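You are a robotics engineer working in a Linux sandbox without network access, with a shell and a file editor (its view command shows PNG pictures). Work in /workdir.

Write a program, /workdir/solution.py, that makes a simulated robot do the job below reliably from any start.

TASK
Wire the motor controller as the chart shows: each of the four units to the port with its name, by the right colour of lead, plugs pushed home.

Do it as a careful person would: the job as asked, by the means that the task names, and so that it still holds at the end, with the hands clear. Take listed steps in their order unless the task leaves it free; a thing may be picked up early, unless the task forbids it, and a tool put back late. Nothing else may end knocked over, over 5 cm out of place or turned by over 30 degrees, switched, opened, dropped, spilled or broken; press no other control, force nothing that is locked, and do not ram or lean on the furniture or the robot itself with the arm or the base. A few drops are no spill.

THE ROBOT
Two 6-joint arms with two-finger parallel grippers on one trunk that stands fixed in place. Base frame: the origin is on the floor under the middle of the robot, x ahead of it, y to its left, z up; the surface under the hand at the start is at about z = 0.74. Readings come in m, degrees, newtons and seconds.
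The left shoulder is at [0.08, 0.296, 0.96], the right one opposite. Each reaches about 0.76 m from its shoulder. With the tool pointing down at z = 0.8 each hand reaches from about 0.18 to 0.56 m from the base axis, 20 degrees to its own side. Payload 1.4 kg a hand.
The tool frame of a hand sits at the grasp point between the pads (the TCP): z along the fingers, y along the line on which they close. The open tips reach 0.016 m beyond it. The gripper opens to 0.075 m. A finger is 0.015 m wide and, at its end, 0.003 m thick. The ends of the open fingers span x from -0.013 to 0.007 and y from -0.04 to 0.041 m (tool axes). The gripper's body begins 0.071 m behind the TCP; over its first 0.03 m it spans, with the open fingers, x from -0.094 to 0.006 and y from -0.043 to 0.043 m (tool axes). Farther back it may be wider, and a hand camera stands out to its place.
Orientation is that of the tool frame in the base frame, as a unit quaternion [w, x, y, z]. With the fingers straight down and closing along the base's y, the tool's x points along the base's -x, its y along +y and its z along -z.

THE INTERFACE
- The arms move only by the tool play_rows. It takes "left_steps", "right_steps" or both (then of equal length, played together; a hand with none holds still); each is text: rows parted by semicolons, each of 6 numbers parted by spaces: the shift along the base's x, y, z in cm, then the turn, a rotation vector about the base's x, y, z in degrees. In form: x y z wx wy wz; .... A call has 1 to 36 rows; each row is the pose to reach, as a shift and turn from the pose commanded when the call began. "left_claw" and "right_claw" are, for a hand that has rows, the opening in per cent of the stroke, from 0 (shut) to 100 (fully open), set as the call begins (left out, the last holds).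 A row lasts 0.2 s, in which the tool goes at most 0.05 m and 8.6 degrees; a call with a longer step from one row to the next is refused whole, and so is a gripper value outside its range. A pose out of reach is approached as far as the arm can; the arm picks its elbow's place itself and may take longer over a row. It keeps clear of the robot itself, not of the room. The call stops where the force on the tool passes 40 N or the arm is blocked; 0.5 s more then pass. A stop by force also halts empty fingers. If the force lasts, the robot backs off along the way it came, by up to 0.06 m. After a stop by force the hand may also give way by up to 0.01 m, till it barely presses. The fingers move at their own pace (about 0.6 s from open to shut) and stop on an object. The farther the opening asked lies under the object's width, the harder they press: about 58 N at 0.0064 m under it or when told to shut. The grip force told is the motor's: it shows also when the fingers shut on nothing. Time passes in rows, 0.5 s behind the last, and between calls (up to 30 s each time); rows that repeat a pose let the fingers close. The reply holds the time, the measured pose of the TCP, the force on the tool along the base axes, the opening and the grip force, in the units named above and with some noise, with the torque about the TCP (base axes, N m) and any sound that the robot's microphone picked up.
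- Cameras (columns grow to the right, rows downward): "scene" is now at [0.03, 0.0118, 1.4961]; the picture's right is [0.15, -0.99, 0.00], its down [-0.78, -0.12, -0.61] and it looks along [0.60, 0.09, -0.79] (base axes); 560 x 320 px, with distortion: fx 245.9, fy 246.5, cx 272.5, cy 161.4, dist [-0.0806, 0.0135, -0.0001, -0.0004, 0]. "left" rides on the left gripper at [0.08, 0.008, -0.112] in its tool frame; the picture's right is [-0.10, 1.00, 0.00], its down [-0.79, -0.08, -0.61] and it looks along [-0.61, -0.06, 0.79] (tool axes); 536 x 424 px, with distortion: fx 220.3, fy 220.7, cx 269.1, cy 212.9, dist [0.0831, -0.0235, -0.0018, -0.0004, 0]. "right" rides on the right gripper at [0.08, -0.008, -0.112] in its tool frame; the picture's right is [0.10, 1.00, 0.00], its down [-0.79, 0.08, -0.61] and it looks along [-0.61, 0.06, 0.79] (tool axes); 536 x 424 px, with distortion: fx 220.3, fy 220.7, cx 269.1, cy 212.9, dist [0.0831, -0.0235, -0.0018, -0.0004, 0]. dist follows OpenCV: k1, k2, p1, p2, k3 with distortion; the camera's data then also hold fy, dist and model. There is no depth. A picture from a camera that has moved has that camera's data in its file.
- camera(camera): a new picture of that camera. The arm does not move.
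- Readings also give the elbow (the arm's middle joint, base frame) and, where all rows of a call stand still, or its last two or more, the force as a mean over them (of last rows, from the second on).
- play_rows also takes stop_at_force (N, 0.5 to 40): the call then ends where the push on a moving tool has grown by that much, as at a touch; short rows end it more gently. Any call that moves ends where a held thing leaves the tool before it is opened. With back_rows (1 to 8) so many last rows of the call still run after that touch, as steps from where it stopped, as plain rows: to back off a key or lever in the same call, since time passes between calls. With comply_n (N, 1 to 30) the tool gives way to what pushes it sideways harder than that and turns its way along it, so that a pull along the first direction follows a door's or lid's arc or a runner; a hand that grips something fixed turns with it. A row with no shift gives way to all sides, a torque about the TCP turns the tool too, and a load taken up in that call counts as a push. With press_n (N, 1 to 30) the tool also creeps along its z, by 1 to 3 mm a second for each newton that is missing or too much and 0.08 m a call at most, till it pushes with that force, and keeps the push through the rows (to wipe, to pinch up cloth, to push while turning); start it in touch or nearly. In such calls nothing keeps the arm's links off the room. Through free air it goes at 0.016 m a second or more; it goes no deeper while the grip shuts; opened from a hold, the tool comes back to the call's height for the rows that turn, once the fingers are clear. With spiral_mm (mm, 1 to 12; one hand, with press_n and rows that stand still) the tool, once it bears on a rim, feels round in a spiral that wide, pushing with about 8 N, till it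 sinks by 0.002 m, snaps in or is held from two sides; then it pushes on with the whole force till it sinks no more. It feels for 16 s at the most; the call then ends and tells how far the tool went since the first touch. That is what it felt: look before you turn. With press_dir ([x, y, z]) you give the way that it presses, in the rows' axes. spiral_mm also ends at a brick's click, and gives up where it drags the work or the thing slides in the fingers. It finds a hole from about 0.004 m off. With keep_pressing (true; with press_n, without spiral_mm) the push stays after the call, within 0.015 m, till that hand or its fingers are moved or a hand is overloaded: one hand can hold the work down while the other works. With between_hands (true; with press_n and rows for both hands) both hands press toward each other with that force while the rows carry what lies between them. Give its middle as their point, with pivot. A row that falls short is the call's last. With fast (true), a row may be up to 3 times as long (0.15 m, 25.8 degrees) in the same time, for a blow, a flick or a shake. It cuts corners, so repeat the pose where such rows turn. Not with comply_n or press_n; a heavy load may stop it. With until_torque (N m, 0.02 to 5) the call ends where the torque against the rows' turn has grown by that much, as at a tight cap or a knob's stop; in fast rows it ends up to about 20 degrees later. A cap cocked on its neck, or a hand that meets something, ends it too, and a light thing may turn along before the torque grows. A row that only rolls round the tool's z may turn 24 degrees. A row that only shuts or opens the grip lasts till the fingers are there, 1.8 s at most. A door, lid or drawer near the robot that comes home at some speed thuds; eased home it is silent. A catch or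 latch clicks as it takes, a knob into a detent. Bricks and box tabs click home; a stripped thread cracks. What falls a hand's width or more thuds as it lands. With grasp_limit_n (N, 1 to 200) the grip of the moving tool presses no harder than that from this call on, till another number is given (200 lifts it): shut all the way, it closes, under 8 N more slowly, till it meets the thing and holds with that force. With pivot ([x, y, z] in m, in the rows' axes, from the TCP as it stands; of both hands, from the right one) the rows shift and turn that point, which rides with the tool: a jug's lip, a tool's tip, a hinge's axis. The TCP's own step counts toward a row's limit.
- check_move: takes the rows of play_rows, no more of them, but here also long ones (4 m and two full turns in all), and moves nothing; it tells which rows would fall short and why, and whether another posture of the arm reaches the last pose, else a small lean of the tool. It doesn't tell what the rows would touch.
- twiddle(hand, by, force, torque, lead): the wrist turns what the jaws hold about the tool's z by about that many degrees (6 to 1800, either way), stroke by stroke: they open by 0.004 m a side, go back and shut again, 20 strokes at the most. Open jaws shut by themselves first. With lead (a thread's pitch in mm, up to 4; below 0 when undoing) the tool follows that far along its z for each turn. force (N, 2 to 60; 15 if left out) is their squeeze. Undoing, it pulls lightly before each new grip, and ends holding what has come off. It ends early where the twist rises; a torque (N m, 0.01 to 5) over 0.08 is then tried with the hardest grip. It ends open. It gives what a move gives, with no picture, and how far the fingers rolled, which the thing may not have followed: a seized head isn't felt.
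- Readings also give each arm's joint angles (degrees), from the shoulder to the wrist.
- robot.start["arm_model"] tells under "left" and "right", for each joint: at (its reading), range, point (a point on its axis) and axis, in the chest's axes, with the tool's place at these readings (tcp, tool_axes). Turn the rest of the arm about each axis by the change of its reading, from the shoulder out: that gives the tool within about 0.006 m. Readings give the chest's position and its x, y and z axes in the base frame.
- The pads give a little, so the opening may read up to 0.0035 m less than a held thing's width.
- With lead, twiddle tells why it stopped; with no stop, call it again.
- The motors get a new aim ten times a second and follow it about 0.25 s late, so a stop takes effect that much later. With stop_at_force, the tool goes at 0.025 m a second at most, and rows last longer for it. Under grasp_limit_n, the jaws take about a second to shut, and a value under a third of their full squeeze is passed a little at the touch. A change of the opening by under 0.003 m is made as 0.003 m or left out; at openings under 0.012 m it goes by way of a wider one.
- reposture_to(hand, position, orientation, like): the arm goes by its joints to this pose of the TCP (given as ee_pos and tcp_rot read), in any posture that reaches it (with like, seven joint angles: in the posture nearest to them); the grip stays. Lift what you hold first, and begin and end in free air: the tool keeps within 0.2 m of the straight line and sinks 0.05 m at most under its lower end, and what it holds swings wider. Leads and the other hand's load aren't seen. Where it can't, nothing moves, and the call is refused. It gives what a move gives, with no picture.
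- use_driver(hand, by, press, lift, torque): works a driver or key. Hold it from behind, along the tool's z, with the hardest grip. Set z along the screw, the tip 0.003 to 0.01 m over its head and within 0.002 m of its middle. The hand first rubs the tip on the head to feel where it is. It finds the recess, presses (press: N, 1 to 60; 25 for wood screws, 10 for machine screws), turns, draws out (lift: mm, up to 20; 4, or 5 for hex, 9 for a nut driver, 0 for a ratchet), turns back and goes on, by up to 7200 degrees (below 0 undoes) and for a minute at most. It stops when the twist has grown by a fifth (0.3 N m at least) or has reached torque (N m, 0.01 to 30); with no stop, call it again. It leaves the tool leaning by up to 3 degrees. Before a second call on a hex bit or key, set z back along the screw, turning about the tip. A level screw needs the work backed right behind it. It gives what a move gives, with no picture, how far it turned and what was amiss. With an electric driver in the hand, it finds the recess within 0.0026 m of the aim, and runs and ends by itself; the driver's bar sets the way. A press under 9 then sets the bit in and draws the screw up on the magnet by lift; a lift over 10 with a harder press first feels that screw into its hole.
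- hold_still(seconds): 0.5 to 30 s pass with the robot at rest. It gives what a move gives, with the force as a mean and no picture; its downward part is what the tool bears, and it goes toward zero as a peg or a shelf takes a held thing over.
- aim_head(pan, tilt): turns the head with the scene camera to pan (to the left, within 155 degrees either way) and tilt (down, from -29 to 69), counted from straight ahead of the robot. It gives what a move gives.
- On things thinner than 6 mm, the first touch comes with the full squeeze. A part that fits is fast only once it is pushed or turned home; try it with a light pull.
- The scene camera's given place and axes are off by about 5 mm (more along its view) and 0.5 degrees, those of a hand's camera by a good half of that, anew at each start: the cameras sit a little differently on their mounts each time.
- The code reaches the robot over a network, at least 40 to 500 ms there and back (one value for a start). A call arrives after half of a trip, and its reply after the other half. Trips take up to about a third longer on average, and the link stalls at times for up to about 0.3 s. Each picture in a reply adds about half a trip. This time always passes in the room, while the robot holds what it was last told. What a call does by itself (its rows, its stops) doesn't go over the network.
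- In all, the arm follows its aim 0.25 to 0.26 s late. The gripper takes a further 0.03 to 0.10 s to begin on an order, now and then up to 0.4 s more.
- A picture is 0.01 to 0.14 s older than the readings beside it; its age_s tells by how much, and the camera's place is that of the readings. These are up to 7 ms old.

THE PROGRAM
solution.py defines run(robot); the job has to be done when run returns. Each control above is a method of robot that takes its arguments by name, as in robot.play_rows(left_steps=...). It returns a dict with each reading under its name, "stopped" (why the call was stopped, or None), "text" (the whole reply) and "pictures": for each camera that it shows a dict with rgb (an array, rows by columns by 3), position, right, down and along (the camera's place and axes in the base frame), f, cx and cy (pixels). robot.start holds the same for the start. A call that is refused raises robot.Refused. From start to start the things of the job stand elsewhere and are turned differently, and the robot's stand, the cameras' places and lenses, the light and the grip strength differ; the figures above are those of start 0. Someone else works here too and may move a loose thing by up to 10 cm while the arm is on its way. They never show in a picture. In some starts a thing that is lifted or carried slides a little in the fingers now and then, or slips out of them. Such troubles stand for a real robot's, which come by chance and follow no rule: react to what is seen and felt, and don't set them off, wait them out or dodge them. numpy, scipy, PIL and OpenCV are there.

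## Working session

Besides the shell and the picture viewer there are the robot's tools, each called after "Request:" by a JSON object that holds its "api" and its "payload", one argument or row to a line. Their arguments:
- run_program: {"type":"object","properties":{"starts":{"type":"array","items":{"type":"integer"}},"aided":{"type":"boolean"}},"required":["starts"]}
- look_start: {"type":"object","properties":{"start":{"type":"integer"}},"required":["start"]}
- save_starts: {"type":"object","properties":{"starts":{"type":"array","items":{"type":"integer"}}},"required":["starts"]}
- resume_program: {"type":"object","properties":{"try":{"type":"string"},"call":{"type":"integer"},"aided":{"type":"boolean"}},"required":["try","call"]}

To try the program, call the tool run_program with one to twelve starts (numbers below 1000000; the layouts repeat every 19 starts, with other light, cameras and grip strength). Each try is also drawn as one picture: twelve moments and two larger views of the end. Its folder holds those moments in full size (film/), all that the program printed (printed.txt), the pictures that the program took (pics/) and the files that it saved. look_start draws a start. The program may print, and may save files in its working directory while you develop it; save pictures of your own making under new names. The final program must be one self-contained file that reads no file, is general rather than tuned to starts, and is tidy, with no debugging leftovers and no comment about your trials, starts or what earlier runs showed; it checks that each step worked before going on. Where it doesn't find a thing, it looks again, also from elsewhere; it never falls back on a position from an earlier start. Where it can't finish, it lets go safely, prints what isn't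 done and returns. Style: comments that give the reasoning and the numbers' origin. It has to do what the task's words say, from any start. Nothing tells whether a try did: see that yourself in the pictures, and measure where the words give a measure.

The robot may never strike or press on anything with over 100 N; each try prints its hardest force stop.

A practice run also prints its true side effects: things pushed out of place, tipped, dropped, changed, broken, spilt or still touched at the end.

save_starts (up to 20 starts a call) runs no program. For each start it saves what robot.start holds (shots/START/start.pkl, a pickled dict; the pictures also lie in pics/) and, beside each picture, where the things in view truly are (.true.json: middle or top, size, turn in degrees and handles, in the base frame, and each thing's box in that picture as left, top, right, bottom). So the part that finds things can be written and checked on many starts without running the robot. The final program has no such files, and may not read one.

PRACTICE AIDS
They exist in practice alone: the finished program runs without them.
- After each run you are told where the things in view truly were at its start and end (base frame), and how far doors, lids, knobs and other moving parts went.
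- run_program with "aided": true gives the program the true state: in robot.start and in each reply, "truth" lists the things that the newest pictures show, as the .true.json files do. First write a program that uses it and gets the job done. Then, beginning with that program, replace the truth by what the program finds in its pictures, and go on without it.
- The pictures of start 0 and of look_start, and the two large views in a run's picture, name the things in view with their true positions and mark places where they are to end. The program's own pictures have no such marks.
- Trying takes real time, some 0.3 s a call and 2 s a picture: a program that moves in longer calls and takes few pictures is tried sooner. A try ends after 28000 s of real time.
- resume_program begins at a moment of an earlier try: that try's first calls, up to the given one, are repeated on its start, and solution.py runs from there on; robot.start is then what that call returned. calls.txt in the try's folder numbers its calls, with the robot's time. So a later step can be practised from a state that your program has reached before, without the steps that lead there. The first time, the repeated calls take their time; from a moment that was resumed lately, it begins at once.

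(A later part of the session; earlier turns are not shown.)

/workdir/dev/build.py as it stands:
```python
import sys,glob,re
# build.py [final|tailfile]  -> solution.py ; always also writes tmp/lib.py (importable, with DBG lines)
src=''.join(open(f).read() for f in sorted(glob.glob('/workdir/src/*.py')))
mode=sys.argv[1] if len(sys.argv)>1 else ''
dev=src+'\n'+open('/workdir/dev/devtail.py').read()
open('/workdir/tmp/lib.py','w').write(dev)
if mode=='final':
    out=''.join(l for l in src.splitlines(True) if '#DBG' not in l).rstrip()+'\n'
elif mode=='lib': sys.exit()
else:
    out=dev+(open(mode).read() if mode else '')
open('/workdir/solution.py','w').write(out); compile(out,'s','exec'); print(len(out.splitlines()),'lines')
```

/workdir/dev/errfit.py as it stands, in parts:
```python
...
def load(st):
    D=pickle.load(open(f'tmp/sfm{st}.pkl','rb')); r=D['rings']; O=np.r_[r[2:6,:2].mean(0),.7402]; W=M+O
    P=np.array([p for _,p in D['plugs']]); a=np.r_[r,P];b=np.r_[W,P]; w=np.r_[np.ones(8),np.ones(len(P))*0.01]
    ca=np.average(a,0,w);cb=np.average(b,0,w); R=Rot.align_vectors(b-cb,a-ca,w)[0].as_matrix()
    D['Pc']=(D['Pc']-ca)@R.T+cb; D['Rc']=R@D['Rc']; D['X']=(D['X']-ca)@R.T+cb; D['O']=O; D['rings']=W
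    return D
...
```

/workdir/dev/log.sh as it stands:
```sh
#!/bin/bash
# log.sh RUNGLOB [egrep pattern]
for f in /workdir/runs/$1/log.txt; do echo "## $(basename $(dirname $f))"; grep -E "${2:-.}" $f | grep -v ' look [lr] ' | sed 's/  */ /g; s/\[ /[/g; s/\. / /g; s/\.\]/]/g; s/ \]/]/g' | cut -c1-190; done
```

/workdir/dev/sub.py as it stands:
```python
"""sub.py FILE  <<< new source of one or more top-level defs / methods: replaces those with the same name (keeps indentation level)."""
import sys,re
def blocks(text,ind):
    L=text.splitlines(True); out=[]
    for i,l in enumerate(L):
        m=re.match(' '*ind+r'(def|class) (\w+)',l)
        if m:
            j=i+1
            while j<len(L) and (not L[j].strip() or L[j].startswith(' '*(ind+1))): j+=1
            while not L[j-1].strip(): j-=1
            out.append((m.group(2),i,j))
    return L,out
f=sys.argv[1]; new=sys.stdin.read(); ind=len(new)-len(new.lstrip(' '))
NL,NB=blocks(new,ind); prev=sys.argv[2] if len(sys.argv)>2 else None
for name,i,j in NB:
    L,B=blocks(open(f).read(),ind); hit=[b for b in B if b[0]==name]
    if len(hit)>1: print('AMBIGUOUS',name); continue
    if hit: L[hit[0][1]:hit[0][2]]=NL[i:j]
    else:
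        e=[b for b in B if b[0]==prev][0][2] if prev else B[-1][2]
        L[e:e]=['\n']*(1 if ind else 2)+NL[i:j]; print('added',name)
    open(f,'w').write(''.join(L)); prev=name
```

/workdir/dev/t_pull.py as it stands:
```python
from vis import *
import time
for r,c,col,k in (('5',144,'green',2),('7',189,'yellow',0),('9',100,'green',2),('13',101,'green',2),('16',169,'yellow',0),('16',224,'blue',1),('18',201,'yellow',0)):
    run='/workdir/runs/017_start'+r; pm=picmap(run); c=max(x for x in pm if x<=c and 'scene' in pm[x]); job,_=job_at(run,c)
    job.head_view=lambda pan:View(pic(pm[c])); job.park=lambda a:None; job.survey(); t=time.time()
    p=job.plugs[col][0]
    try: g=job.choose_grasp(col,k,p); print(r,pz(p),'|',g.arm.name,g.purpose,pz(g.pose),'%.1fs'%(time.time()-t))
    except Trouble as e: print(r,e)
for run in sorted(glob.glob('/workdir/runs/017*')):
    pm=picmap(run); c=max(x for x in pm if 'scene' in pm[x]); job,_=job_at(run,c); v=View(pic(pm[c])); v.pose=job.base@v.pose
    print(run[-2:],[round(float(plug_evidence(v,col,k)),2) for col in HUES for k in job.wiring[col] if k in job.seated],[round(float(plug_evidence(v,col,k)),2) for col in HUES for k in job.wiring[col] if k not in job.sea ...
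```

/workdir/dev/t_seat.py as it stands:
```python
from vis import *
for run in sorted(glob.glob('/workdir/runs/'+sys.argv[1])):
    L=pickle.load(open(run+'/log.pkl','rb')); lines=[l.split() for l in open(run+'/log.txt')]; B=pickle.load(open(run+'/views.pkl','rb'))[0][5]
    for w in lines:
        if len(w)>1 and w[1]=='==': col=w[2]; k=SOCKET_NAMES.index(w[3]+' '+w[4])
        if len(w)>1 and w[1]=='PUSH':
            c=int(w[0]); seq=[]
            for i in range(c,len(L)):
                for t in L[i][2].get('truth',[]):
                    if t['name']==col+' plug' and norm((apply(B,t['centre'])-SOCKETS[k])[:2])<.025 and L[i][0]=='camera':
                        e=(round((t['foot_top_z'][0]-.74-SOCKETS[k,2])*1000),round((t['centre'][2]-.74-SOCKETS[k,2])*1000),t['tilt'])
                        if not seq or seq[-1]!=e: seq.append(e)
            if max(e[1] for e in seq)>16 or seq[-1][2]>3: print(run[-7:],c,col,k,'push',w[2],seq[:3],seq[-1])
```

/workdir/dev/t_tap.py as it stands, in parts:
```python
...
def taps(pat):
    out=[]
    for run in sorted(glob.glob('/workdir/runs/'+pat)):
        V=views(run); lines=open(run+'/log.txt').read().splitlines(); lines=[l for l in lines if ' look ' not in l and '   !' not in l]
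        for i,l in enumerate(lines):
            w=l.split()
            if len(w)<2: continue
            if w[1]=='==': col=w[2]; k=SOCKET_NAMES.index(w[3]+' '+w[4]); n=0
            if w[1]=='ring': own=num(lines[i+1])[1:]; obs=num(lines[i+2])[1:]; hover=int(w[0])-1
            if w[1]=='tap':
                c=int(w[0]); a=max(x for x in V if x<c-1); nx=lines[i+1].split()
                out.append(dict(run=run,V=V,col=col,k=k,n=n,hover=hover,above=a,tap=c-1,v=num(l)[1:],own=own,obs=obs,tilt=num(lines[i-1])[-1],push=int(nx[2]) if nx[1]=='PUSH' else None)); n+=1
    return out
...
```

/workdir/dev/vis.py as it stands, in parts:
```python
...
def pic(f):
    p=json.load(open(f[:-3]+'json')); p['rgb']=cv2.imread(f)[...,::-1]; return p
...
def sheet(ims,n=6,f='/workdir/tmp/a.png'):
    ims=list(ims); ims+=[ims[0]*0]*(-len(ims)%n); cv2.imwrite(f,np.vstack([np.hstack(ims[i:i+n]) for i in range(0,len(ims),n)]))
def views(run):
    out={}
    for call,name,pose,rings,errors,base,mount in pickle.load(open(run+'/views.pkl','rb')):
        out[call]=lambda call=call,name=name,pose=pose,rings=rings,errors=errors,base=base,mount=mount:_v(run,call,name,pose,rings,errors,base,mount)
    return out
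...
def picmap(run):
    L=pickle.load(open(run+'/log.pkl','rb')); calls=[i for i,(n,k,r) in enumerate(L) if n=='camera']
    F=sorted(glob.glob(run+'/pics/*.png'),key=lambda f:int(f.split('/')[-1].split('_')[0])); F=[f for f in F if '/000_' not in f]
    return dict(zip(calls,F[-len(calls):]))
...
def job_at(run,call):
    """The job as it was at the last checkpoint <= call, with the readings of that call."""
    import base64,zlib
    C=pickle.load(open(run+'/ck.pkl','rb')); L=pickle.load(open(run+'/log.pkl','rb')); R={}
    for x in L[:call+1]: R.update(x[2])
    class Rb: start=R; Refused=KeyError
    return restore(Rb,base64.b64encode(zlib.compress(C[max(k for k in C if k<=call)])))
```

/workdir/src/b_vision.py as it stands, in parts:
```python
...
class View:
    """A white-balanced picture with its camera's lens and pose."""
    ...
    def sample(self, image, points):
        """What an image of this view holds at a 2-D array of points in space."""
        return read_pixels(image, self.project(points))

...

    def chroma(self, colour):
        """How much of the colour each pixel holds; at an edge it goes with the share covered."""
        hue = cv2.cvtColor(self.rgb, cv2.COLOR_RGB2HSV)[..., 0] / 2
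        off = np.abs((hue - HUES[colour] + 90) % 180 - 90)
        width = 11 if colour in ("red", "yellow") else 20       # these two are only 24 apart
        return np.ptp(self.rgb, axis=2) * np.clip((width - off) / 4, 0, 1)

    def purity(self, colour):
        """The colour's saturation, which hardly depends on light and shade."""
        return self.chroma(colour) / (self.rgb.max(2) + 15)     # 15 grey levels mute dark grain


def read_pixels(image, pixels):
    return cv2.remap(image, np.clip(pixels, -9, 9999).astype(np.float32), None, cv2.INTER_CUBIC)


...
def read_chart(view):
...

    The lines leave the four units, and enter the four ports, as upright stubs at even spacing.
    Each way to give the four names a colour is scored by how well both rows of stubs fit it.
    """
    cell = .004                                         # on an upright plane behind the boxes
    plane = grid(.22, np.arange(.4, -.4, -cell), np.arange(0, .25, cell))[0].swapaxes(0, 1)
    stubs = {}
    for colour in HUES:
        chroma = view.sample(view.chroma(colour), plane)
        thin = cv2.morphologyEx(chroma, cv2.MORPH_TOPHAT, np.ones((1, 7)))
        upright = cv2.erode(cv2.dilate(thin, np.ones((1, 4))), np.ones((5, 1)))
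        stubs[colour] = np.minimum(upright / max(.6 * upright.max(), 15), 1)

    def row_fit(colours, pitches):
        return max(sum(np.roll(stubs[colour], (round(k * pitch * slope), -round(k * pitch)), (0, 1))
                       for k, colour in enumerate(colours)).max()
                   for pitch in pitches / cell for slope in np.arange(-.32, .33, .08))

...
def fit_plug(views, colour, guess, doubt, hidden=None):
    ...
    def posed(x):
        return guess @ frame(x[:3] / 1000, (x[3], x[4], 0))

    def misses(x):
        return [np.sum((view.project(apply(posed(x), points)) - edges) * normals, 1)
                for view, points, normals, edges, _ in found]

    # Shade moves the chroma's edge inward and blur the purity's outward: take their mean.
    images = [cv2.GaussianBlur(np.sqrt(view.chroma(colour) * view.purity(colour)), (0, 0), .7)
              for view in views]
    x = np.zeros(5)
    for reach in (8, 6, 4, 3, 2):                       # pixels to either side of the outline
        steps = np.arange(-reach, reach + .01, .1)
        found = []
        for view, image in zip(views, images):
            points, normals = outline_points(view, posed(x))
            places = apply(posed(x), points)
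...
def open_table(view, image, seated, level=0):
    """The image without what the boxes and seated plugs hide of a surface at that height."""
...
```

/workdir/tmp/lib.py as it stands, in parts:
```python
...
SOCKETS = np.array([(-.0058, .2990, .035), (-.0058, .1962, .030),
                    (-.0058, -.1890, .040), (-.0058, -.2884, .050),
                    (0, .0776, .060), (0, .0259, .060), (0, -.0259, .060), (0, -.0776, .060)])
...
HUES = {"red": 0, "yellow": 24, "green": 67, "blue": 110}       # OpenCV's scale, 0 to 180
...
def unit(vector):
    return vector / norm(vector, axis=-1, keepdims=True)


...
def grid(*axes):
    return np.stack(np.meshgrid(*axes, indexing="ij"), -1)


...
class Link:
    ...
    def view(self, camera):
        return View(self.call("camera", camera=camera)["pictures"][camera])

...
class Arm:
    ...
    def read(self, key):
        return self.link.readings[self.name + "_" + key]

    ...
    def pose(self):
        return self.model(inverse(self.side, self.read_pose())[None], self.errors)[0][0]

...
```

View /workdir/tmp/a.png

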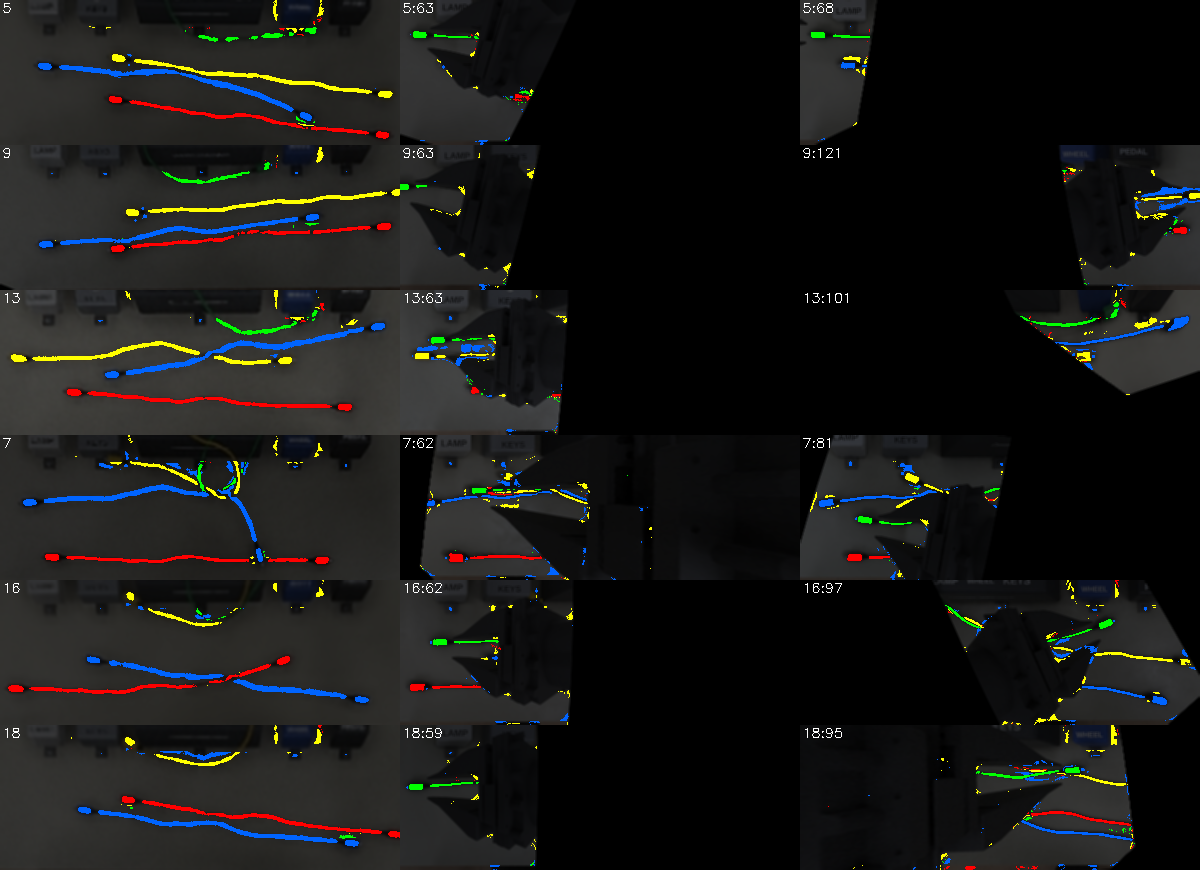

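```bash
cd /workdir && python - <<'E'
import re
s=open('src/b_vision.py').read()
old=s[s.index('    def chroma(self, colour):'):s.index('    def purity(self, colour):')]
s=s.replace(old,'')
s=s.replace('return self.chroma(colour) / (self.rgb.max(2) + 15)     # 15 grey levels mute dark grain','return chroma(self.rgb, colour) / (self.rgb.max(2) + 15)    # 15 grey levels mute dark grain')
s=s.replace('''def read_pixels(''','''def chroma(rgb, colour):
    """How much of the colour each pixel holds; at an edge it goes with the share covered."""
    hue = cv2.cvtColor(rgb, cv2.COLOR_RGB2HSV)[..., 0] / 2
    off = np.abs((hue - HUES[colour] + 90) % 180 - 90)
    width = 11 if colour in ("red", "yellow") else 20       # these two are only 24 apart
    return np.ptp(rgb, axis=2) * np.clip((width - off) / 4, 0, 1)


def read_pixels(''',1)
s=s.replace('''        chroma = view.sample(view.chroma(colour), plane)
        thin = cv2.morphologyEx(chroma, cv2''','''        lines = view.sample(chroma(view.rgb, colour), plane)
        thin = cv2.morphologyEx(lines, cv2''')
s=s.replace('np.sqrt(view.chroma(colour) * view.purity(colour))','np.sqrt(chroma(view.rgb, colour) * view.purity(colour))')
open('src/b_vision.py','w').write(s)
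E
python dev/sub.py src/b_vision.py <<'E'
def find_cable(view, colour, seated):
    """Points, 2 mm apart, where a lead of this colour lies on the table.

    From the head a cable is about a pixel wide and only tints the table, so it is told from the
    table's colour around it. The nearer the camera, the purer its own colour has to be as well.
    """
    plane = grid(np.arange(-.29, .11, .002), np.arange(-.59, .59, .002), .003)[:, :, 0]
    top = cv2.blur(view.sample(view.rgb, plane), (3, 3)).clip(0, 255)
    table = np.float32(cv2.medianBlur(np.uint8(top), 21))
    tint = chroma((top + 30) / (table + 30), colour)
    purity = cv2.blur(view.sample(open_table(view, view.purity(colour), seated), plane), (3, 3))
    return plane[(tint > np.maximum(.6 * cv2.dilate(tint, np.ones((7, 7))), .06))
                 & (purity > .2 - .4 * np.minimum(norm(plane - view.pose[:3, 3], axis=2), .45))]

def plug_evidence(view, colour, socket):
    """How much of a plug of this colour shows on a socket, from 0 to about 0.8."""
    across = unit(np.cross(SOCKETS[socket] - view.pose[:3, 3], Z))
    steps = grid(np.arange(-.014, .0141, .002), np.arange(-.004, .032, .002))
    patch = view.sample(view.purity(colour), SOCKETS[socket] + steps @ [across, Z])
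    return cv2.blur(patch, (11, 6), borderType=cv2.BORDER_CONSTANT).max()   # the body's size
E
python dev/build.py lib; cd dev; cat > t_cab2.py <<'E'
from vis import *
ims=[]
def draw(v,job,r):
    plane=grid(np.arange(.0,-.29,-.002),np.arange(.4,-.4,-.002),.003)[:,:,0]
    top=v.sample(v.rgb,plane).clip(0,255)
    C=np.array([(0,0,255),(0,255,255),(0,255,0),(255,100,0)])
    im=np.zeros(plane.shape,np.uint8)+np.uint8(top[...,::-1]*.3)
    for col,cc in zip(HUES,C):
        for p in find_cable(v,col,job.seated):
            i,j=int(round(-p[0]/.002)),int(round((.4-p[1])/.002))
            if 0<=i<im.shape[0] and 0<=j<400: im[i,j]=cc
    cv2.putText(im,r,(2,12),0,.45,(255,255,255)); ims.append(im)
for r,c in (('5',144),('9',100),('13',101),('7',189),('16',169),('18',201)):
    run='/workdir/runs/017_start'+r; pm=picmap(run); c=max(x for x in pm if x<=c and 'scene' in pm[x]); job,_=job_at(run,c)
    v=View(pic(pm[c])); v.pose=job.base@v.pose; draw(v,job,r)
    V=views(run); S=[int(l.split()[0]) for l in open(run+'/log.txt') if '  see' in l]
    for c in S[:2]: draw(V[c](),job,r+':%d'%c)
sheet(ims,3)
E
python t_cab2.py; python t_pull.py
```

```text
5 [ -63.6 -217.     7. ] az -79 el 0.0 | right move [ -67.8 -209.5   19.3] az -41 el -70.9 0.3s
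7 [-59.3 166.7   7. ] az -91 el 0.0 | left pull [-64.4 105.6  17.6] az -4 el -70.0 0.7s
9 [ -43.9 -132.7    7. ] az 178 el 0.0 | right pull [-64.6 -74.9  17.6] az 14 el -70.0 0.6s
13 [ -50.7 -227.8    7. ] az 149 el 0.0 | right pull [ -72.4 -172.5   15. ] az 100 el -90.0 0.3s
16 [-37.7 138.8   7. ] az -149 el 0.0 | left pull [-63.2  98.7  17.1] az 22 el -70.9 0.3s
16 [-171.8  235.7    7. ] az 78 el 0.0 | left plug [-173.   229.9   15.2] az 78 el -58.0 0.0s
18 [-38.4 139.4   7. ] az -145 el 0.0 | left pull [-63.6  90.1  17.6] az -23 el -70.0 0.4s
t0 [0.56, 0.58, 0.62, 0.63, 0.48, 0.39, 0.6, 0.63] []
10 [0.6, 0.61, 0.58, 0.6, 0.48, 0.45, 0.54, 0.54] []
11 [0.58, 0.59, 0.61, 0.68, 0.5, 0.54, 0.6, 0.64] []
13 [0.56, 0.57, 0.58, 0.6, 0.32, 0.59, 0.62] [0.0]
16 [0.55, 0.52, 0.61, 0.19, 0.44, 0.55, 0.57] [0.0]
18 [0.57, 0.56, 0.6, 0.47, 0.21, 0.57, 0.61] [0.0]
t3 [0.55, 0.61, 0.61, 0.63, 0.5, 0.48, 0.34, 0.63] []
t4 [0.58, 0.61, 0.58, 0.59, 0.43, 0.44, 0.6, 0.63] []
t5 [0.55, 0.56, 0.59, 0.6, 0.1, 0.58, 0.59] [0.0]
t6 [0.57, 0.55, 0.54, 0.68, 0.42, 0.49, 0.56, 0.55] []
t7 [0.58, 0.59, 0.66, 0.46, 0.46, 0.6] [0.01, 0.11]
t9 [0.57, 0.6, 0.58, 0.66, 0.49, 0.57, 0.61] [0.0]
```

View /workdir/tmp/a.png

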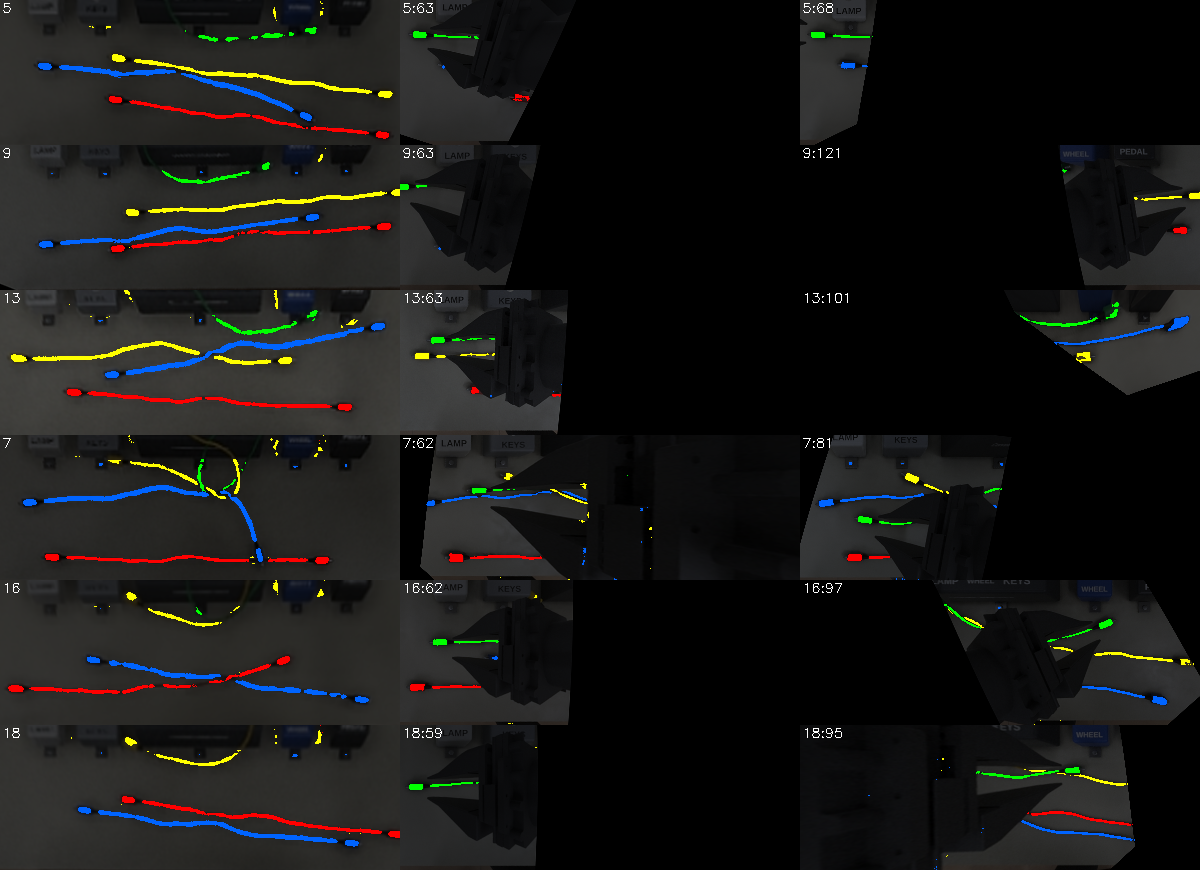

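```bash
cd /workdir && python dev/build.py; df -h . | tail -1; du -sh runs
```

```text
1284 lines
/dev/vda        252G  2.8G   79G   4% /
1.2G	runs
```

Request:
{"api": "run_program", "payload": {
  "starts": [5,7,9,13,16,18,12,14],
  "aided": true
}}

```text
start 5: the program ran to its end; ended at 692 s after 438 calls; force stops 0; side effects: none; picture: runs/020_start5/film.png
truly, at the start (base frame, m): yellow lead middle [0.387, -0.095, 0.743]; yellow plug middle [0.421, 0.168, 0.747], turned 164.0 degrees; yellow plug middle [0.353, -0.358, 0.747], turned 1.0 degrees; red lead middle [0.305, -0.09, 0.743]; red plug middle [0.338, 0.173, 0.747], turned 1.0 degrees; red plug middle [0.272, -0.353, 0.747], turned 165.0 degrees; blue lead middle [0.378, 0.05, 0.743]; blue plug middle [0.403, 0.313, 0.747], turned 5.0 degrees; blue plug middle [0.308, -0.202, 0.747], turned 145.0 degrees; green lead middle [0.45, 0.106, 0.743]; green plug middle [0.463, 0.371, 0.747], turned 5.0 degrees; green plug middle [0.437, -0.158, 0.747], turned 5.0 degrees
truly, at the end (base frame, m): yellow lead middle [0.537, 0.13, 0.829]; yellow plug middle [0.527, 0.309, 0.791], turned 166.0 degrees; yellow plug middle [0.533, 0.036, 0.816], turned -155.0 degrees; red lead middle [0.582, -0.088, 0.875]; red plug middle [0.534, 0.087, 0.816], turned 62.0 degrees; red plug middle [0.527, -0.28, 0.806], turned -179.0 degrees; blue lead middle [0.504, 0.075, 0.802]; blue plug middle [0.527, 0.207, 0.786], turned -12.0 degrees; blue plug middle [0.533, -0.068, 0.816], turned -156.0 degrees; green lead middle [0.492, -0.08, 0.804]; green plug middle [0.533, -0.016, 0.816], turned -35.0 degrees; green plug middle [0.527, -0.18, 0.795], turned -176.0 degrees
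All eight plugs are home.

start 7: the program ran to its end; ended at 784 s after 436 calls; force stops 0; side effects: none; picture: runs/020_start7/film.png
truly, at the start (base frame, m): yellow lead middle [0.396, -0.068, 0.744]; yellow plug middle [0.447, 0.19, 0.747], turned -15.0 degrees; yellow plug middle [0.376, -0.331, 0.747], turned 170.0 degrees; red lead middle [0.287, 0.035, 0.743]; red plug middle [0.29, 0.299, 0.747], turned 36.0 degrees; red plug middle [0.286, -0.23, 0.747], turned 168.0 degrees; blue lead middle [0.388, 0.097, 0.744]; blue plug middle [0.398, 0.354, 0.747], turned -177.0 degrees; blue plug middle [0.269, -0.121, 0.747], turned -51.0 degrees; green lead middle [0.426, -0.009, 0.743]; green plug middle [0.423, 0.255, 0.747], turned 9.0 degrees; green plug middle [0.429, -0.274, 0.747], turned 9.0 degrees
truly, at the end (base frame, m): yellow lead middle [0.504, 0.129, 0.815]; yellow plug middle [0.527, 0.309, 0.79], turned 62.0 degrees; yellow plug middle [0.533, 0.036, 0.815], turned -152.0 degrees; red lead middle [0.579, -0.107, 0.875]; red plug middle [0.533, 0.088, 0.815], turned -22.0 degrees; red plug middle [0.527, -0.28, 0.806], turned 173.0 degrees; blue lead middle [0.487, 0.079, 0.796]; blue plug middle [0.527, 0.207, 0.786], turned -12.0 degrees; blue plug middle [0.533, -0.068, 0.817], turned -154.0 degrees; green lead middle [0.499, -0.032, 0.808]; green plug middle [0.533, -0.016, 0.815], turned -36.0 degrees; green plug middle [0.526, -0.179, 0.796], turned -154.0 degrees
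All eight plugs are home.

start 9: the program ran to its end; ended at 851 s after 478 calls; force stops 0; side effects: none; picture: runs/020_start9/film.png
truly, at the start (base frame, m): yellow lead middle [0.413, -0.116, 0.743]; yellow plug middle [0.396, 0.148, 0.747], turned 176.0 degrees; yellow plug middle [0.431, -0.381, 0.747], turned 12.0 degrees; red lead middle [0.348, -0.086, 0.743]; red plug middle [0.324, 0.178, 0.747], turned 179.0 degrees; red plug middle [0.363, -0.35, 0.747], turned 11.0 degrees; blue lead middle [0.358, 0.056, 0.743]; blue plug middle [0.334, 0.32, 0.747], turned 13.0 degrees; blue plug middle [0.382, -0.208, 0.747], turned 177.0 degrees; green lead middle [0.459, 0.142, 0.743]; green plug middle [0.45, 0.406, 0.747], turned 10.0 degrees; green plug middle [0.469, -0.123, 0.747], turned 10.0 degrees
truly, at the end (base frame, m): yellow lead middle [0.515, 0.128, 0.827]; yellow plug middle [0.528, 0.309, 0.791], turned 102.0 degrees; yellow plug middle [0.533, 0.036, 0.816], turned 127.0 degrees; red lead middle [0.575, -0.111, 0.878]; red plug middle [0.533, 0.088, 0.817], turned -24.0 degrees; red plug middle [0.527, -0.281, 0.807], turned 97.0 degrees; blue lead middle [0.507, 0.078, 0.802]; blue plug middle [0.528, 0.207, 0.785], turned 21.0 degrees; blue plug middle [0.533, -0.068, 0.815], turned -154.0 degrees; green lead middle [0.529, -0.04, 0.836]; green plug middle [0.533, -0.016, 0.816], turned -32.0 degrees; green plug middle [0.527, -0.18, 0.796], turned -168.0 degrees
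All eight plugs are home.

start 13: the program ran to its end; ended at 733 s after 422 calls; force stops 0; side effects: none; picture: runs/020_start13/film.png
truly, at the start (base frame, m): yellow lead middle [0.409, 0.153, 0.743]; yellow plug middle [0.402, 0.415, 0.747], turned 5.0 degrees; yellow plug middle [0.395, -0.107, 0.747], turned 176.0 degrees; red lead middle [0.318, 0.041, 0.743]; red plug middle [0.334, 0.306, 0.747], turned 168.0 degrees; red plug middle [0.303, -0.223, 0.747], turned 5.0 degrees; blue lead middle [0.417, -0.028, 0.744]; blue plug middle [0.369, 0.232, 0.747], turned -180.0 degrees; blue plug middle [0.46, -0.288, 0.747], turned 17.0 degrees; green lead middle [0.447, 0.12, 0.744]; green plug middle [0.433, 0.384, 0.747], turned 9.0 degrees; green plug middle [0.48, -0.141, 0.753], turned -90.0 degrees
truly, at the end (base frame, m): yellow lead middle [0.498, 0.205, 0.798]; yellow plug middle [0.527, 0.36, 0.79], turned 7.0 degrees; yellow plug middle [0.533, 0.086, 0.816], turned -142.0 degrees; red lead middle [0.578, -0.059, 0.874]; red plug middle [0.533, 0.138, 0.816], turned -19.0 degrees; red plug middle [0.527, -0.23, 0.805], turned 157.0 degrees; blue lead middle [0.512, 0.115, 0.814]; blue plug middle [0.528, 0.257, 0.786], turned -31.0 degrees; blue plug middle [0.533, -0.018, 0.816], turned -146.0 degrees; green lead middle [0.513, 0.018, 0.834]; green plug middle [0.533, 0.034, 0.815], turned -27.0 degrees; green plug middle [0.527, -0.13, 0.796], turned 129.0 degrees
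All eight plugs are home.

start 16: the program ran to its end; ended at 651 s after 339 calls; force stops 0; side effects: none; picture: runs/020_start16/film.png
truly, at the start (base frame, m): yellow lead middle [0.403, -0.094, 0.744]; yellow plug middle [0.493, 0.147, 0.747], turned 137.0 degrees; yellow plug middle [0.37, -0.355, 0.747], turned 3.0 degrees; red lead middle [0.328, 0.109, 0.744]; red plug middle [0.321, 0.374, 0.747], turned 8.0 degrees; red plug middle [0.372, -0.15, 0.747], turned -168.0 degrees; blue lead middle [0.335, -0.041, 0.743]; blue plug middle [0.376, 0.221, 0.747], turned 0.0 degrees; blue plug middle [0.295, -0.303, 0.747], turned 161.0 degrees; green lead middle [0.413, 0.064, 0.743]; green plug middle [0.409, 0.329, 0.747], turned 9.0 degrees; green plug middle [0.416, -0.2, 0.747], turned 9.0 degrees
truly, at the end (base frame, m): yellow lead middle [0.53, 0.112, 0.835]; yellow plug middle [0.527, 0.309, 0.791], turned 34.0 degrees; red lead middle [0.519, -0.084, 0.842]; red plug middle [0.527, -0.28, 0.806], turned -86.0 degrees; blue lead middle [0.491, 0.059, 0.797]; blue plug middle [0.527, 0.207, 0.786], turned -8.0 degrees; blue plug middle [0.533, -0.068, 0.817], turned -154.0 degrees; green lead middle [0.521, -0.044, 0.833]; green plug middle [0.527, -0.179, 0.796], turned 48.0 degrees
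All eight plugs are home.

start 18: the program ran to its end; ended at 776 s after 453 calls; force stops 0; side effects: none; picture: runs/020_start18/film.png
truly, at the start (base frame, m): yellow lead middle [0.431, -0.086, 0.743]; yellow plug middle [0.479, 0.174, 0.747], turned 138.0 degrees; yellow plug middle [0.383, -0.347, 0.747], turned -2.0 degrees; red lead middle [0.35, -0.063, 0.743]; red plug middle [0.382, 0.199, 0.747], turned 165.0 degrees; red plug middle [0.319, -0.326, 0.747], turned 1.0 degrees; blue lead middle [0.33, 0.022, 0.743]; blue plug middle [0.361, 0.285, 0.747], turned 2.0 degrees; blue plug middle [0.3, -0.241, 0.747], turned 165.0 degrees; green lead middle [0.426, 0.163, 0.743]; green plug middle [0.41, 0.427, 0.747], turned 11.0 degrees; green plug middle [0.442, -0.101, 0.747], turned -168.0 degrees
truly, at the end (base frame, m): yellow lead middle [0.53, 0.165, 0.83]; yellow plug middle [0.527, 0.36, 0.791], turned 11.0 degrees; yellow plug middle [0.533, 0.086, 0.816], turned -149.0 degrees; red lead middle [0.504, -0.044, 0.814]; red plug middle [0.533, 0.138, 0.815], turned 12.0 degrees; red plug middle [0.527, -0.23, 0.806], turned -173.0 degrees; blue lead middle [0.594, 0.146, 0.865]; blue plug middle [0.527, 0.257, 0.786], turned 93.0 degrees; blue plug middle [0.533, -0.018, 0.815], turned -152.0 degrees; green lead middle [0.512, -0.009, 0.848]; green plug middle [0.533, 0.034, 0.816], turned -28.0 degrees; green plug middle [0.527, -0.13, 0.796], turned 20.0 degrees
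All eight plugs are home.

start 12: the program ran to its end; ended at 791 s after 468 calls; force stops 0; side effects: none; picture: runs/020_start12/film.png
truly, at the start (base frame, m): yellow lead middle [0.405, 0.047, 0.743]; yellow plug middle [0.4, 0.312, 0.747], turned 173.0 degrees; yellow plug middle [0.409, -0.217, 0.747], turned 9.0 degrees; red lead middle [0.299, -0.015, 0.743]; red plug middle [0.313, 0.249, 0.747], turned 169.0 degrees; red plug middle [0.286, -0.28, 0.747], turned 5.0 degrees; blue lead middle [0.351, 0.032, 0.743]; blue plug middle [0.356, 0.297, 0.747], turned 7.0 degrees; blue plug middle [0.347, -0.233, 0.747], turned 171.0 degrees; green lead middle [0.441, 0.04, 0.743]; green plug middle [0.441, 0.305, 0.747], turned 8.0 degrees; green plug middle [0.441, -0.225, 0.747], turned 8.0 degrees
truly, at the end (base frame, m): yellow lead middle [0.603, 0.156, 0.839]; yellow plug middle [0.527, 0.31, 0.79], turned 1.0 degrees; yellow plug middle [0.532, 0.037, 0.816], turned 150.0 degrees; red lead middle [0.568, -0.113, 0.893]; red plug middle [0.534, 0.088, 0.816], turned -22.0 degrees; red plug middle [0.528, -0.28, 0.806], turned 154.0 degrees; blue lead middle [0.602, 0.082, 0.851]; blue plug middle [0.527, 0.207, 0.786], turned 21.0 degrees; blue plug middle [0.533, -0.068, 0.817], turned -153.0 degrees; green lead middle [0.551, -0.048, 0.837]; green plug middle [0.533, -0.016, 0.816], turned -32.0 degrees; green plug middle [0.527, -0.18, 0.796], turned 19.0 degrees
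All eight plugs are home.

start 14: the program ran to its end; ended at 569 s after 339 calls; force stops 0; side effects: none; picture: runs/020_start14/film.png
truly, at the start (base frame, m): yellow lead middle [0.402, -0.027, 0.743]; yellow plug middle [0.397, 0.238, 0.747], turned 173.0 degrees; yellow plug middle [0.407, -0.292, 0.747], turned 9.0 degrees; red lead middle [0.288, 0.023, 0.743]; red plug middle [0.285, 0.287, 0.747], turned 173.0 degrees; red plug middle [0.293, -0.242, 0.747], turned 9.0 degrees; blue lead middle [0.333, 0.14, 0.743]; blue plug middle [0.313, 0.404, 0.747], turned 13.0 degrees; blue plug middle [0.355, -0.124, 0.747], turned 177.0 degrees; green lead middle [0.426, 0.071, 0.743]; green plug middle [0.435, 0.336, 0.747], turned 6.0 degrees; green plug middle [0.417, -0.193, 0.747], turned 6.0 degrees
truly, at the end (base frame, m): yellow lead middle [0.534, 0.181, 0.831]; yellow plug middle [0.527, 0.36, 0.79], turned -173.0 degrees; yellow plug middle [0.533, 0.086, 0.816], turned -156.0 degrees; red lead middle [0.551, -0.065, 0.875]; red plug middle [0.533, 0.138, 0.815], turned -18.0 degrees; red plug middle [0.527, -0.23, 0.805], turned 109.0 degrees; blue lead middle [0.531, 0.087, 0.837]; blue plug middle [0.527, 0.257, 0.787], turned -3.0 degrees; blue plug middle [0.533, -0.018, 0.815], turned 127.0 degrees; green lead middle [0.532, -0.008, 0.834]; green plug middle [0.533, 0.034, 0.815], turned -26.0 degrees; green plug middle [0.527, -0.13, 0.796], turned 14.0 degrees
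All eight plugs are home.
```

```bash
cd /workdir && python dev/tr.py '020*'; dev/log.sh '020*' 'TROUBLE|real s|pop|thud' | cut -c1-150; cd dev; python t_seat.py '020*'
```

```text
5 gp:L gp:tt2 gu:t1 yp:tttttt2 yu:t1 bp:t1 bu:t2 ru:ttttt6 rp:ttttt6 1416s
7 gp:L gp:t2 gu:t0 yp:ttttt0 yu:Dx2 yu:L yu:D bu:t2 bp:t1 rp:t1 ru:t1 yu:t1 1879s
9 gp:ttttttt1 gu:D gu:t2 yp:ttttttt!NOHOLE@249L yp:ttttt6 yu:t1 bp:t1 bu:t0 rp:t2 ru:t1 1863s
12 gp:tt1 gu:t1 yp:ttttttt!NOHOLE@194L yp:!STAY@215 yp:L yp:D yu:t1 bp:t0 bu:t2 rp:t3 ru:ttt2 yp:t6 1631s
13 gp:tt1 gu:D gu:!STAY@123 gu:L gu:D yp:tt2 yu:t2 bp:t3 bu:t2 rp:ttt3 ru:t1 gu:L gu:t0 1554s
14 gp:t6 gu:t2 yp:t1 yu:tt1 bu:t0 bp:t2 rp:tt3 ru:t1 1173s
16 gp:tt3 gu:t0 yp:t3 yu:D yu:t1 bp:t1 bu:t1 rp:t1 ru:t1 1481s
18 gp:t1 gu:!STAY@103x2 gu:L gu:D yp:ttttttt1 yu:D yu:t1 bp:L bp:t2 bu:t1 ru:t0 rp:tt1 gu:t0 1675s
## 020_start12
194 TROUBLE the yellow plug does not find its socket
215 TROUBLE the yellow plug does not stay in one place
468 real s 1631 cpu 50
## 020_start13
123 TROUBLE the green plug does not stay in one place
422 real s 1554 cpu 49
## 020_start14
339 real s 1173 cpu 34
## 020_start16
339 real s 1481 cpu 36
## 020_start18
103 TROUBLE the green plug does not stay in one place
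120 TROUBLE the green plug does not stay in one place
453 real s 1675 cpu 58
## 020_start5
438 real s 1416 cpu 41
## 020_start7
436 real s 1879 cpu 48
## 020_start9
249 TROUBLE the yellow plug does not find its socket
478 real s 1863 cpu 49
start12 309 blue 7 push 0 [(-8, 17, 2), (-8, 17, 1)] (-8, 17, 1)
start14 229 blue 1 push 0 [(-8, 17, 1), (-8, 17, 0)] (-8, 17, 0)
start16 240 blue 7 push 1 [(-8, 17, 1), (-8, 17, 0)] (-8, 17, 0)
_start5 431 red 4 push 6 [(-9, 16, 4)] (-9, 16, 4)
_start7 329 blue 7 push 1 [(-8, 17, 2), (-8, 17, 1)] (-8, 17, 1)
_start9 438 red 4 push 2 [(-8, 17, 1)] (-8, 17, 1)
_start9 471 red 3 push 1 [(-8, 17, 1)] (-8, 17, 1)
```

View /workdir/runs/020_start16/film.png

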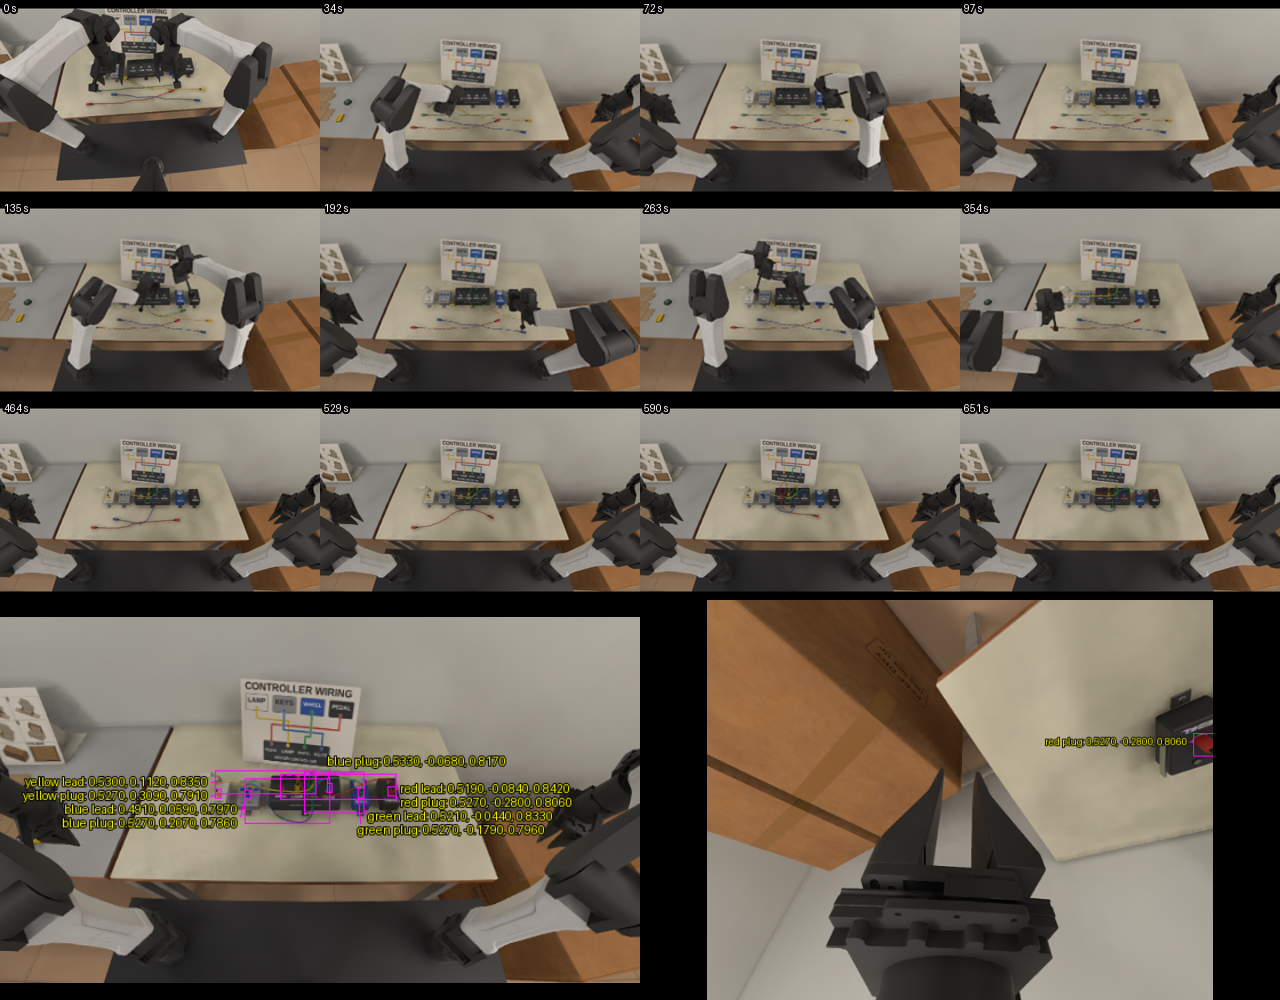

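```bash
cd /workdir/dev; cat t_seat.py; python - <<'E'
from vis import *
L=pickle.load(open('/workdir/runs/020_start16/log.pkl','rb'))
for t in L[-1][2]['truth']: print(t)
for n,k,r in L:
    if r.get('heard'): print(n,r['heard'])
E
grep -n -B3 -A1 PUSH /workdir/runs/020_start16/log.txt | cut -c1-160 | head -60
```

```text
from vis import *
for run in sorted(glob.glob('/workdir/runs/'+sys.argv[1])):
    L=pickle.load(open(run+'/log.pkl','rb')); lines=[l.split() for l in open(run+'/log.txt')]; B=pickle.load(open(run+'/views.pkl','rb'))[0][5]
    for w in lines:
        if len(w)>1 and w[1]=='==': col=w[2]; k=SOCKET_NAMES.index(w[3]+' '+w[4])
        if len(w)>1 and w[1]=='PUSH':
            c=int(w[0]); seq=[]
            for i in range(c,len(L)):
                for t in L[i][2].get('truth',[]):
                    if t['name']==col+' plug' and norm((apply(B,t['centre'])-SOCKETS[k])[:2])<.025 and L[i][0]=='camera':
                        e=(round((t['foot_top_z'][0]-.74-SOCKETS[k,2])*1000),round((t['centre'][2]-.74-SOCKETS[k,2])*1000),t['tilt'])
                        if not seq or seq[-1]!=e: seq.append(e)
            if max(e[1] for e in seq)>16 or seq[-1][2]>3: print(run[-7:],c,col,k,'push',w[2],seq[:3],seq[-1])
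{'name': 'yellow lead', 'centre': [0.53, 0.112, 0.835], 'corners': [[0.531, -0.02, 0.84], [0.55, -0.02, 0.867], [0.528, 0.308, 0.813], [0.528, 0.308, 0.813]], 'top_z': 0.881}
{'name': 'yellow plug', 'centre': [0.527, 0.309, 0.791], 'size': [0.014, 0.014, 0.05], 'yaw': 34.0, 'tilt': 3, 'foot_top_z': [0.766, 0.816]}
{'name': 'red lead', 'centre': [0.519, -0.084, 0.842], 'corners': [[0.527, -0.281, 0.833], [0.527, -0.281, 0.833], [0.533, 0.087, 0.838], [0.533, 0.087, 0.843]], 'top_z': 0.882}
{'name': 'red plug', 'centre': [0.527, -0.28, 0.806], 'size': [0.014, 0.014, 0.05], 'yaw': -86.0, 'tilt': 1, 'foot_top_z': [0.781, 0.831]}
{'name': 'blue lead', 'centre': [0.491, 0.059, 0.797], 'corners': [[0.455, -0.011, 0.767], [0.533, -0.068, 0.839], [0.528, 0.207, 0.809], [0.528, 0.207, 0.814]], 'top_z': 0.866}
{'name': 'blue plug', 'centre': [0.527, 0.207, 0.786], 'size': [0.014, 0.014, 0.05], 'yaw': -8.0, 'tilt': 1, 'foot_top_z': [0.761, 0.811]}
{'name': 'blue plug', 'centre': [0.533, -0.068, 0.817], 'size': [0.014, 0.014, 0.05], 'yaw': -154.0, 'tilt': 0, 'foot_top_z': [0.792, 0.841]}
{'name': 'green lead', 'centre': [0.521, -0.044, 0.833], 'corners': [[0.527, -0.179, 0.819], [0.557, -0.006, 0.852], [0.462, 0.01, 0.795], [0.527, -0.179, 0.819]], 'top_z': 0.868}
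{'name': 'green plug', 'centre': [0.527, -0.179, 0.796], 'size': [0.014, 0.014, 0.05], 'yaw': 48.0, 'tilt': 2, 'foot_top_z': [0.771, 0.821]}
play_rows snap
play_rows snap
play_rows snap
play_rows snap
play_rows snap
play_rows snap
play_rows snap
play_rows snap
26-85     fit [0.7 0.  1.3] [-0. -0.] [1.] TRUE [-10. -16.  -0.] tilt 1
27-85   tap 0 1.3 [-0.1  0.9  3.2] [-1.9  0.2 -5.1] sunk 2.8
28-89    ! play_rows None snap
29:90   PUSH 3 [ -8.6   1.2 -18.9] [ 0.4  0.5 -7.1]
30-97 survey r(-163,-164,-69) r(-218,366,87) y(-36,139,-148) y(-164,-374,-90) g(-88,-212,-68) b(-161,212,79) b(-240,-319,-99) ev 6:0.43
--
43-122     fit [-1.1 -0.   0.1] [-0. -0.] [0.64] TRUE [ -7. -16.  -2.] tilt 1
44-122   tap 0 0 [ 0.6 -0.5  3.5] [-1.4 -0.3 -5.8] sunk 1.6
45-123    ! play_rows None snap
46:124   PUSH 0 [ -3.6  -1.8 -12.1] [ 0.6 -0.2 -7. ]
47-131 survey r(-163,-164,-69) r(-218,366,87) y(-41,138,-148) y(-165,-375,-94) b(-161,212,79) b(-240,-319,-99) ev 2:0.32 6:0.43
--
59-152     fit [ 1.1 -0.   0.7] [ 0. -0.] [0.8] TRUE [-10. -16.  -2.] tilt 3
60-152   tap 0 0 [-0.8 -0.1  2.3] [-0.6 -0.2 -4.9] sunk 2.2
61-156    ! play_rows None snap
62:157   PUSH 3 [ -7.4  -0.2 -18.6] [ 0.8  1.4 -7.3]
63-164 survey r(-163,-164,-68) r(-218,366,87) y(-40,138,-147) b(-161,212,78) b(-239,-319,-98) ev 2:0.31 6:0.43
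--
79-202     fit [1.2 0.  2.5] [ 0. -0.] [0.88] TRUE [-12. -14.  -1.] tilt 2
80-202   tap 0 0 [-0.5  0.6  2.7] [-1.8 -1.7 -5.7] sunk 4.0
81-204    ! play_rows None snap
82:205   PUSH 1 [ -7.7  -1.5 -15. ] [ 0.4  0.  -7.2]
83-212 survey r(-163,-164,-69) r(-218,366,87) b(-161,212,79) b(-239,-319,-98) ev 2:0.32 6:0.39
--
96-237     fit [-0.1 -0.   1.3] [0. 0.] [0.96] TRUE [ -8. -16.  -1.] tilt 1
97-237   tap 0 0 [1.1 0.4 3.9] [-2.5 -0.4 -5.1] sunk 2.8
98-239    ! play_rows None snap
99:240   PUSH 1 [ -7.8  -0.8 -15.1] [-0.2  0.5 -6.9]
100-247 survey r(-158,-164,-87) r(-218,366,88) b(-157,237,78) ev 6:0.32 2:0.33
--
112-269     fit [0.2 0.  1.5] [ 0. -0.] [0.81] TRUE [-10. -14.  -1.] tilt 2
113-269   tap 0 0 [-0.6  0.3  2.1] [-1.7 -0.1 -4.9] sunk 3.0
114-271    ! play_rows None snap
115:272   PUSH 1 [ -7.7  -0.8 -14.5] [ 0.4  0.1 -7.3]
116-279 survey r(-137,-124,-124) r(-218,364,91) ev 6:0.15 2:0.33
--
130-299     fit [-0.5  0.   0.4] [-0.  0.] [0.83] TRUE [-10. -15.  -2.] tilt 1
131-299   tap 0 0 [ 0.2 -0.2  2.1] [-2.6 -1.3 -5.4] sunk 1.9
132-301    ! play_rows None snap
133:302   PUSH 1 [ -7.6  -1.  -16.4] [-0.1 -1.4 -8. ]
134-309 survey r(-129,-160,-103) ev 6:0.24 2:0.33
--
148-329     fit [-1.4  0.   1.8] [0. 0.] [1.] TRUE [ -6. -17.  -1.] tilt 1
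149-329   tap 0 0 [-0.2 -0.3  2. ] [-3.1 -2.8 -5.5] sunk 3.3
150-331    ! play_rows None snap
151:332   PUSH 1 [ -8.3  -1.  -15. ] [-0.6  0.1 -8.3]
152-339 survey ev 6:0.22 2:0.33
```

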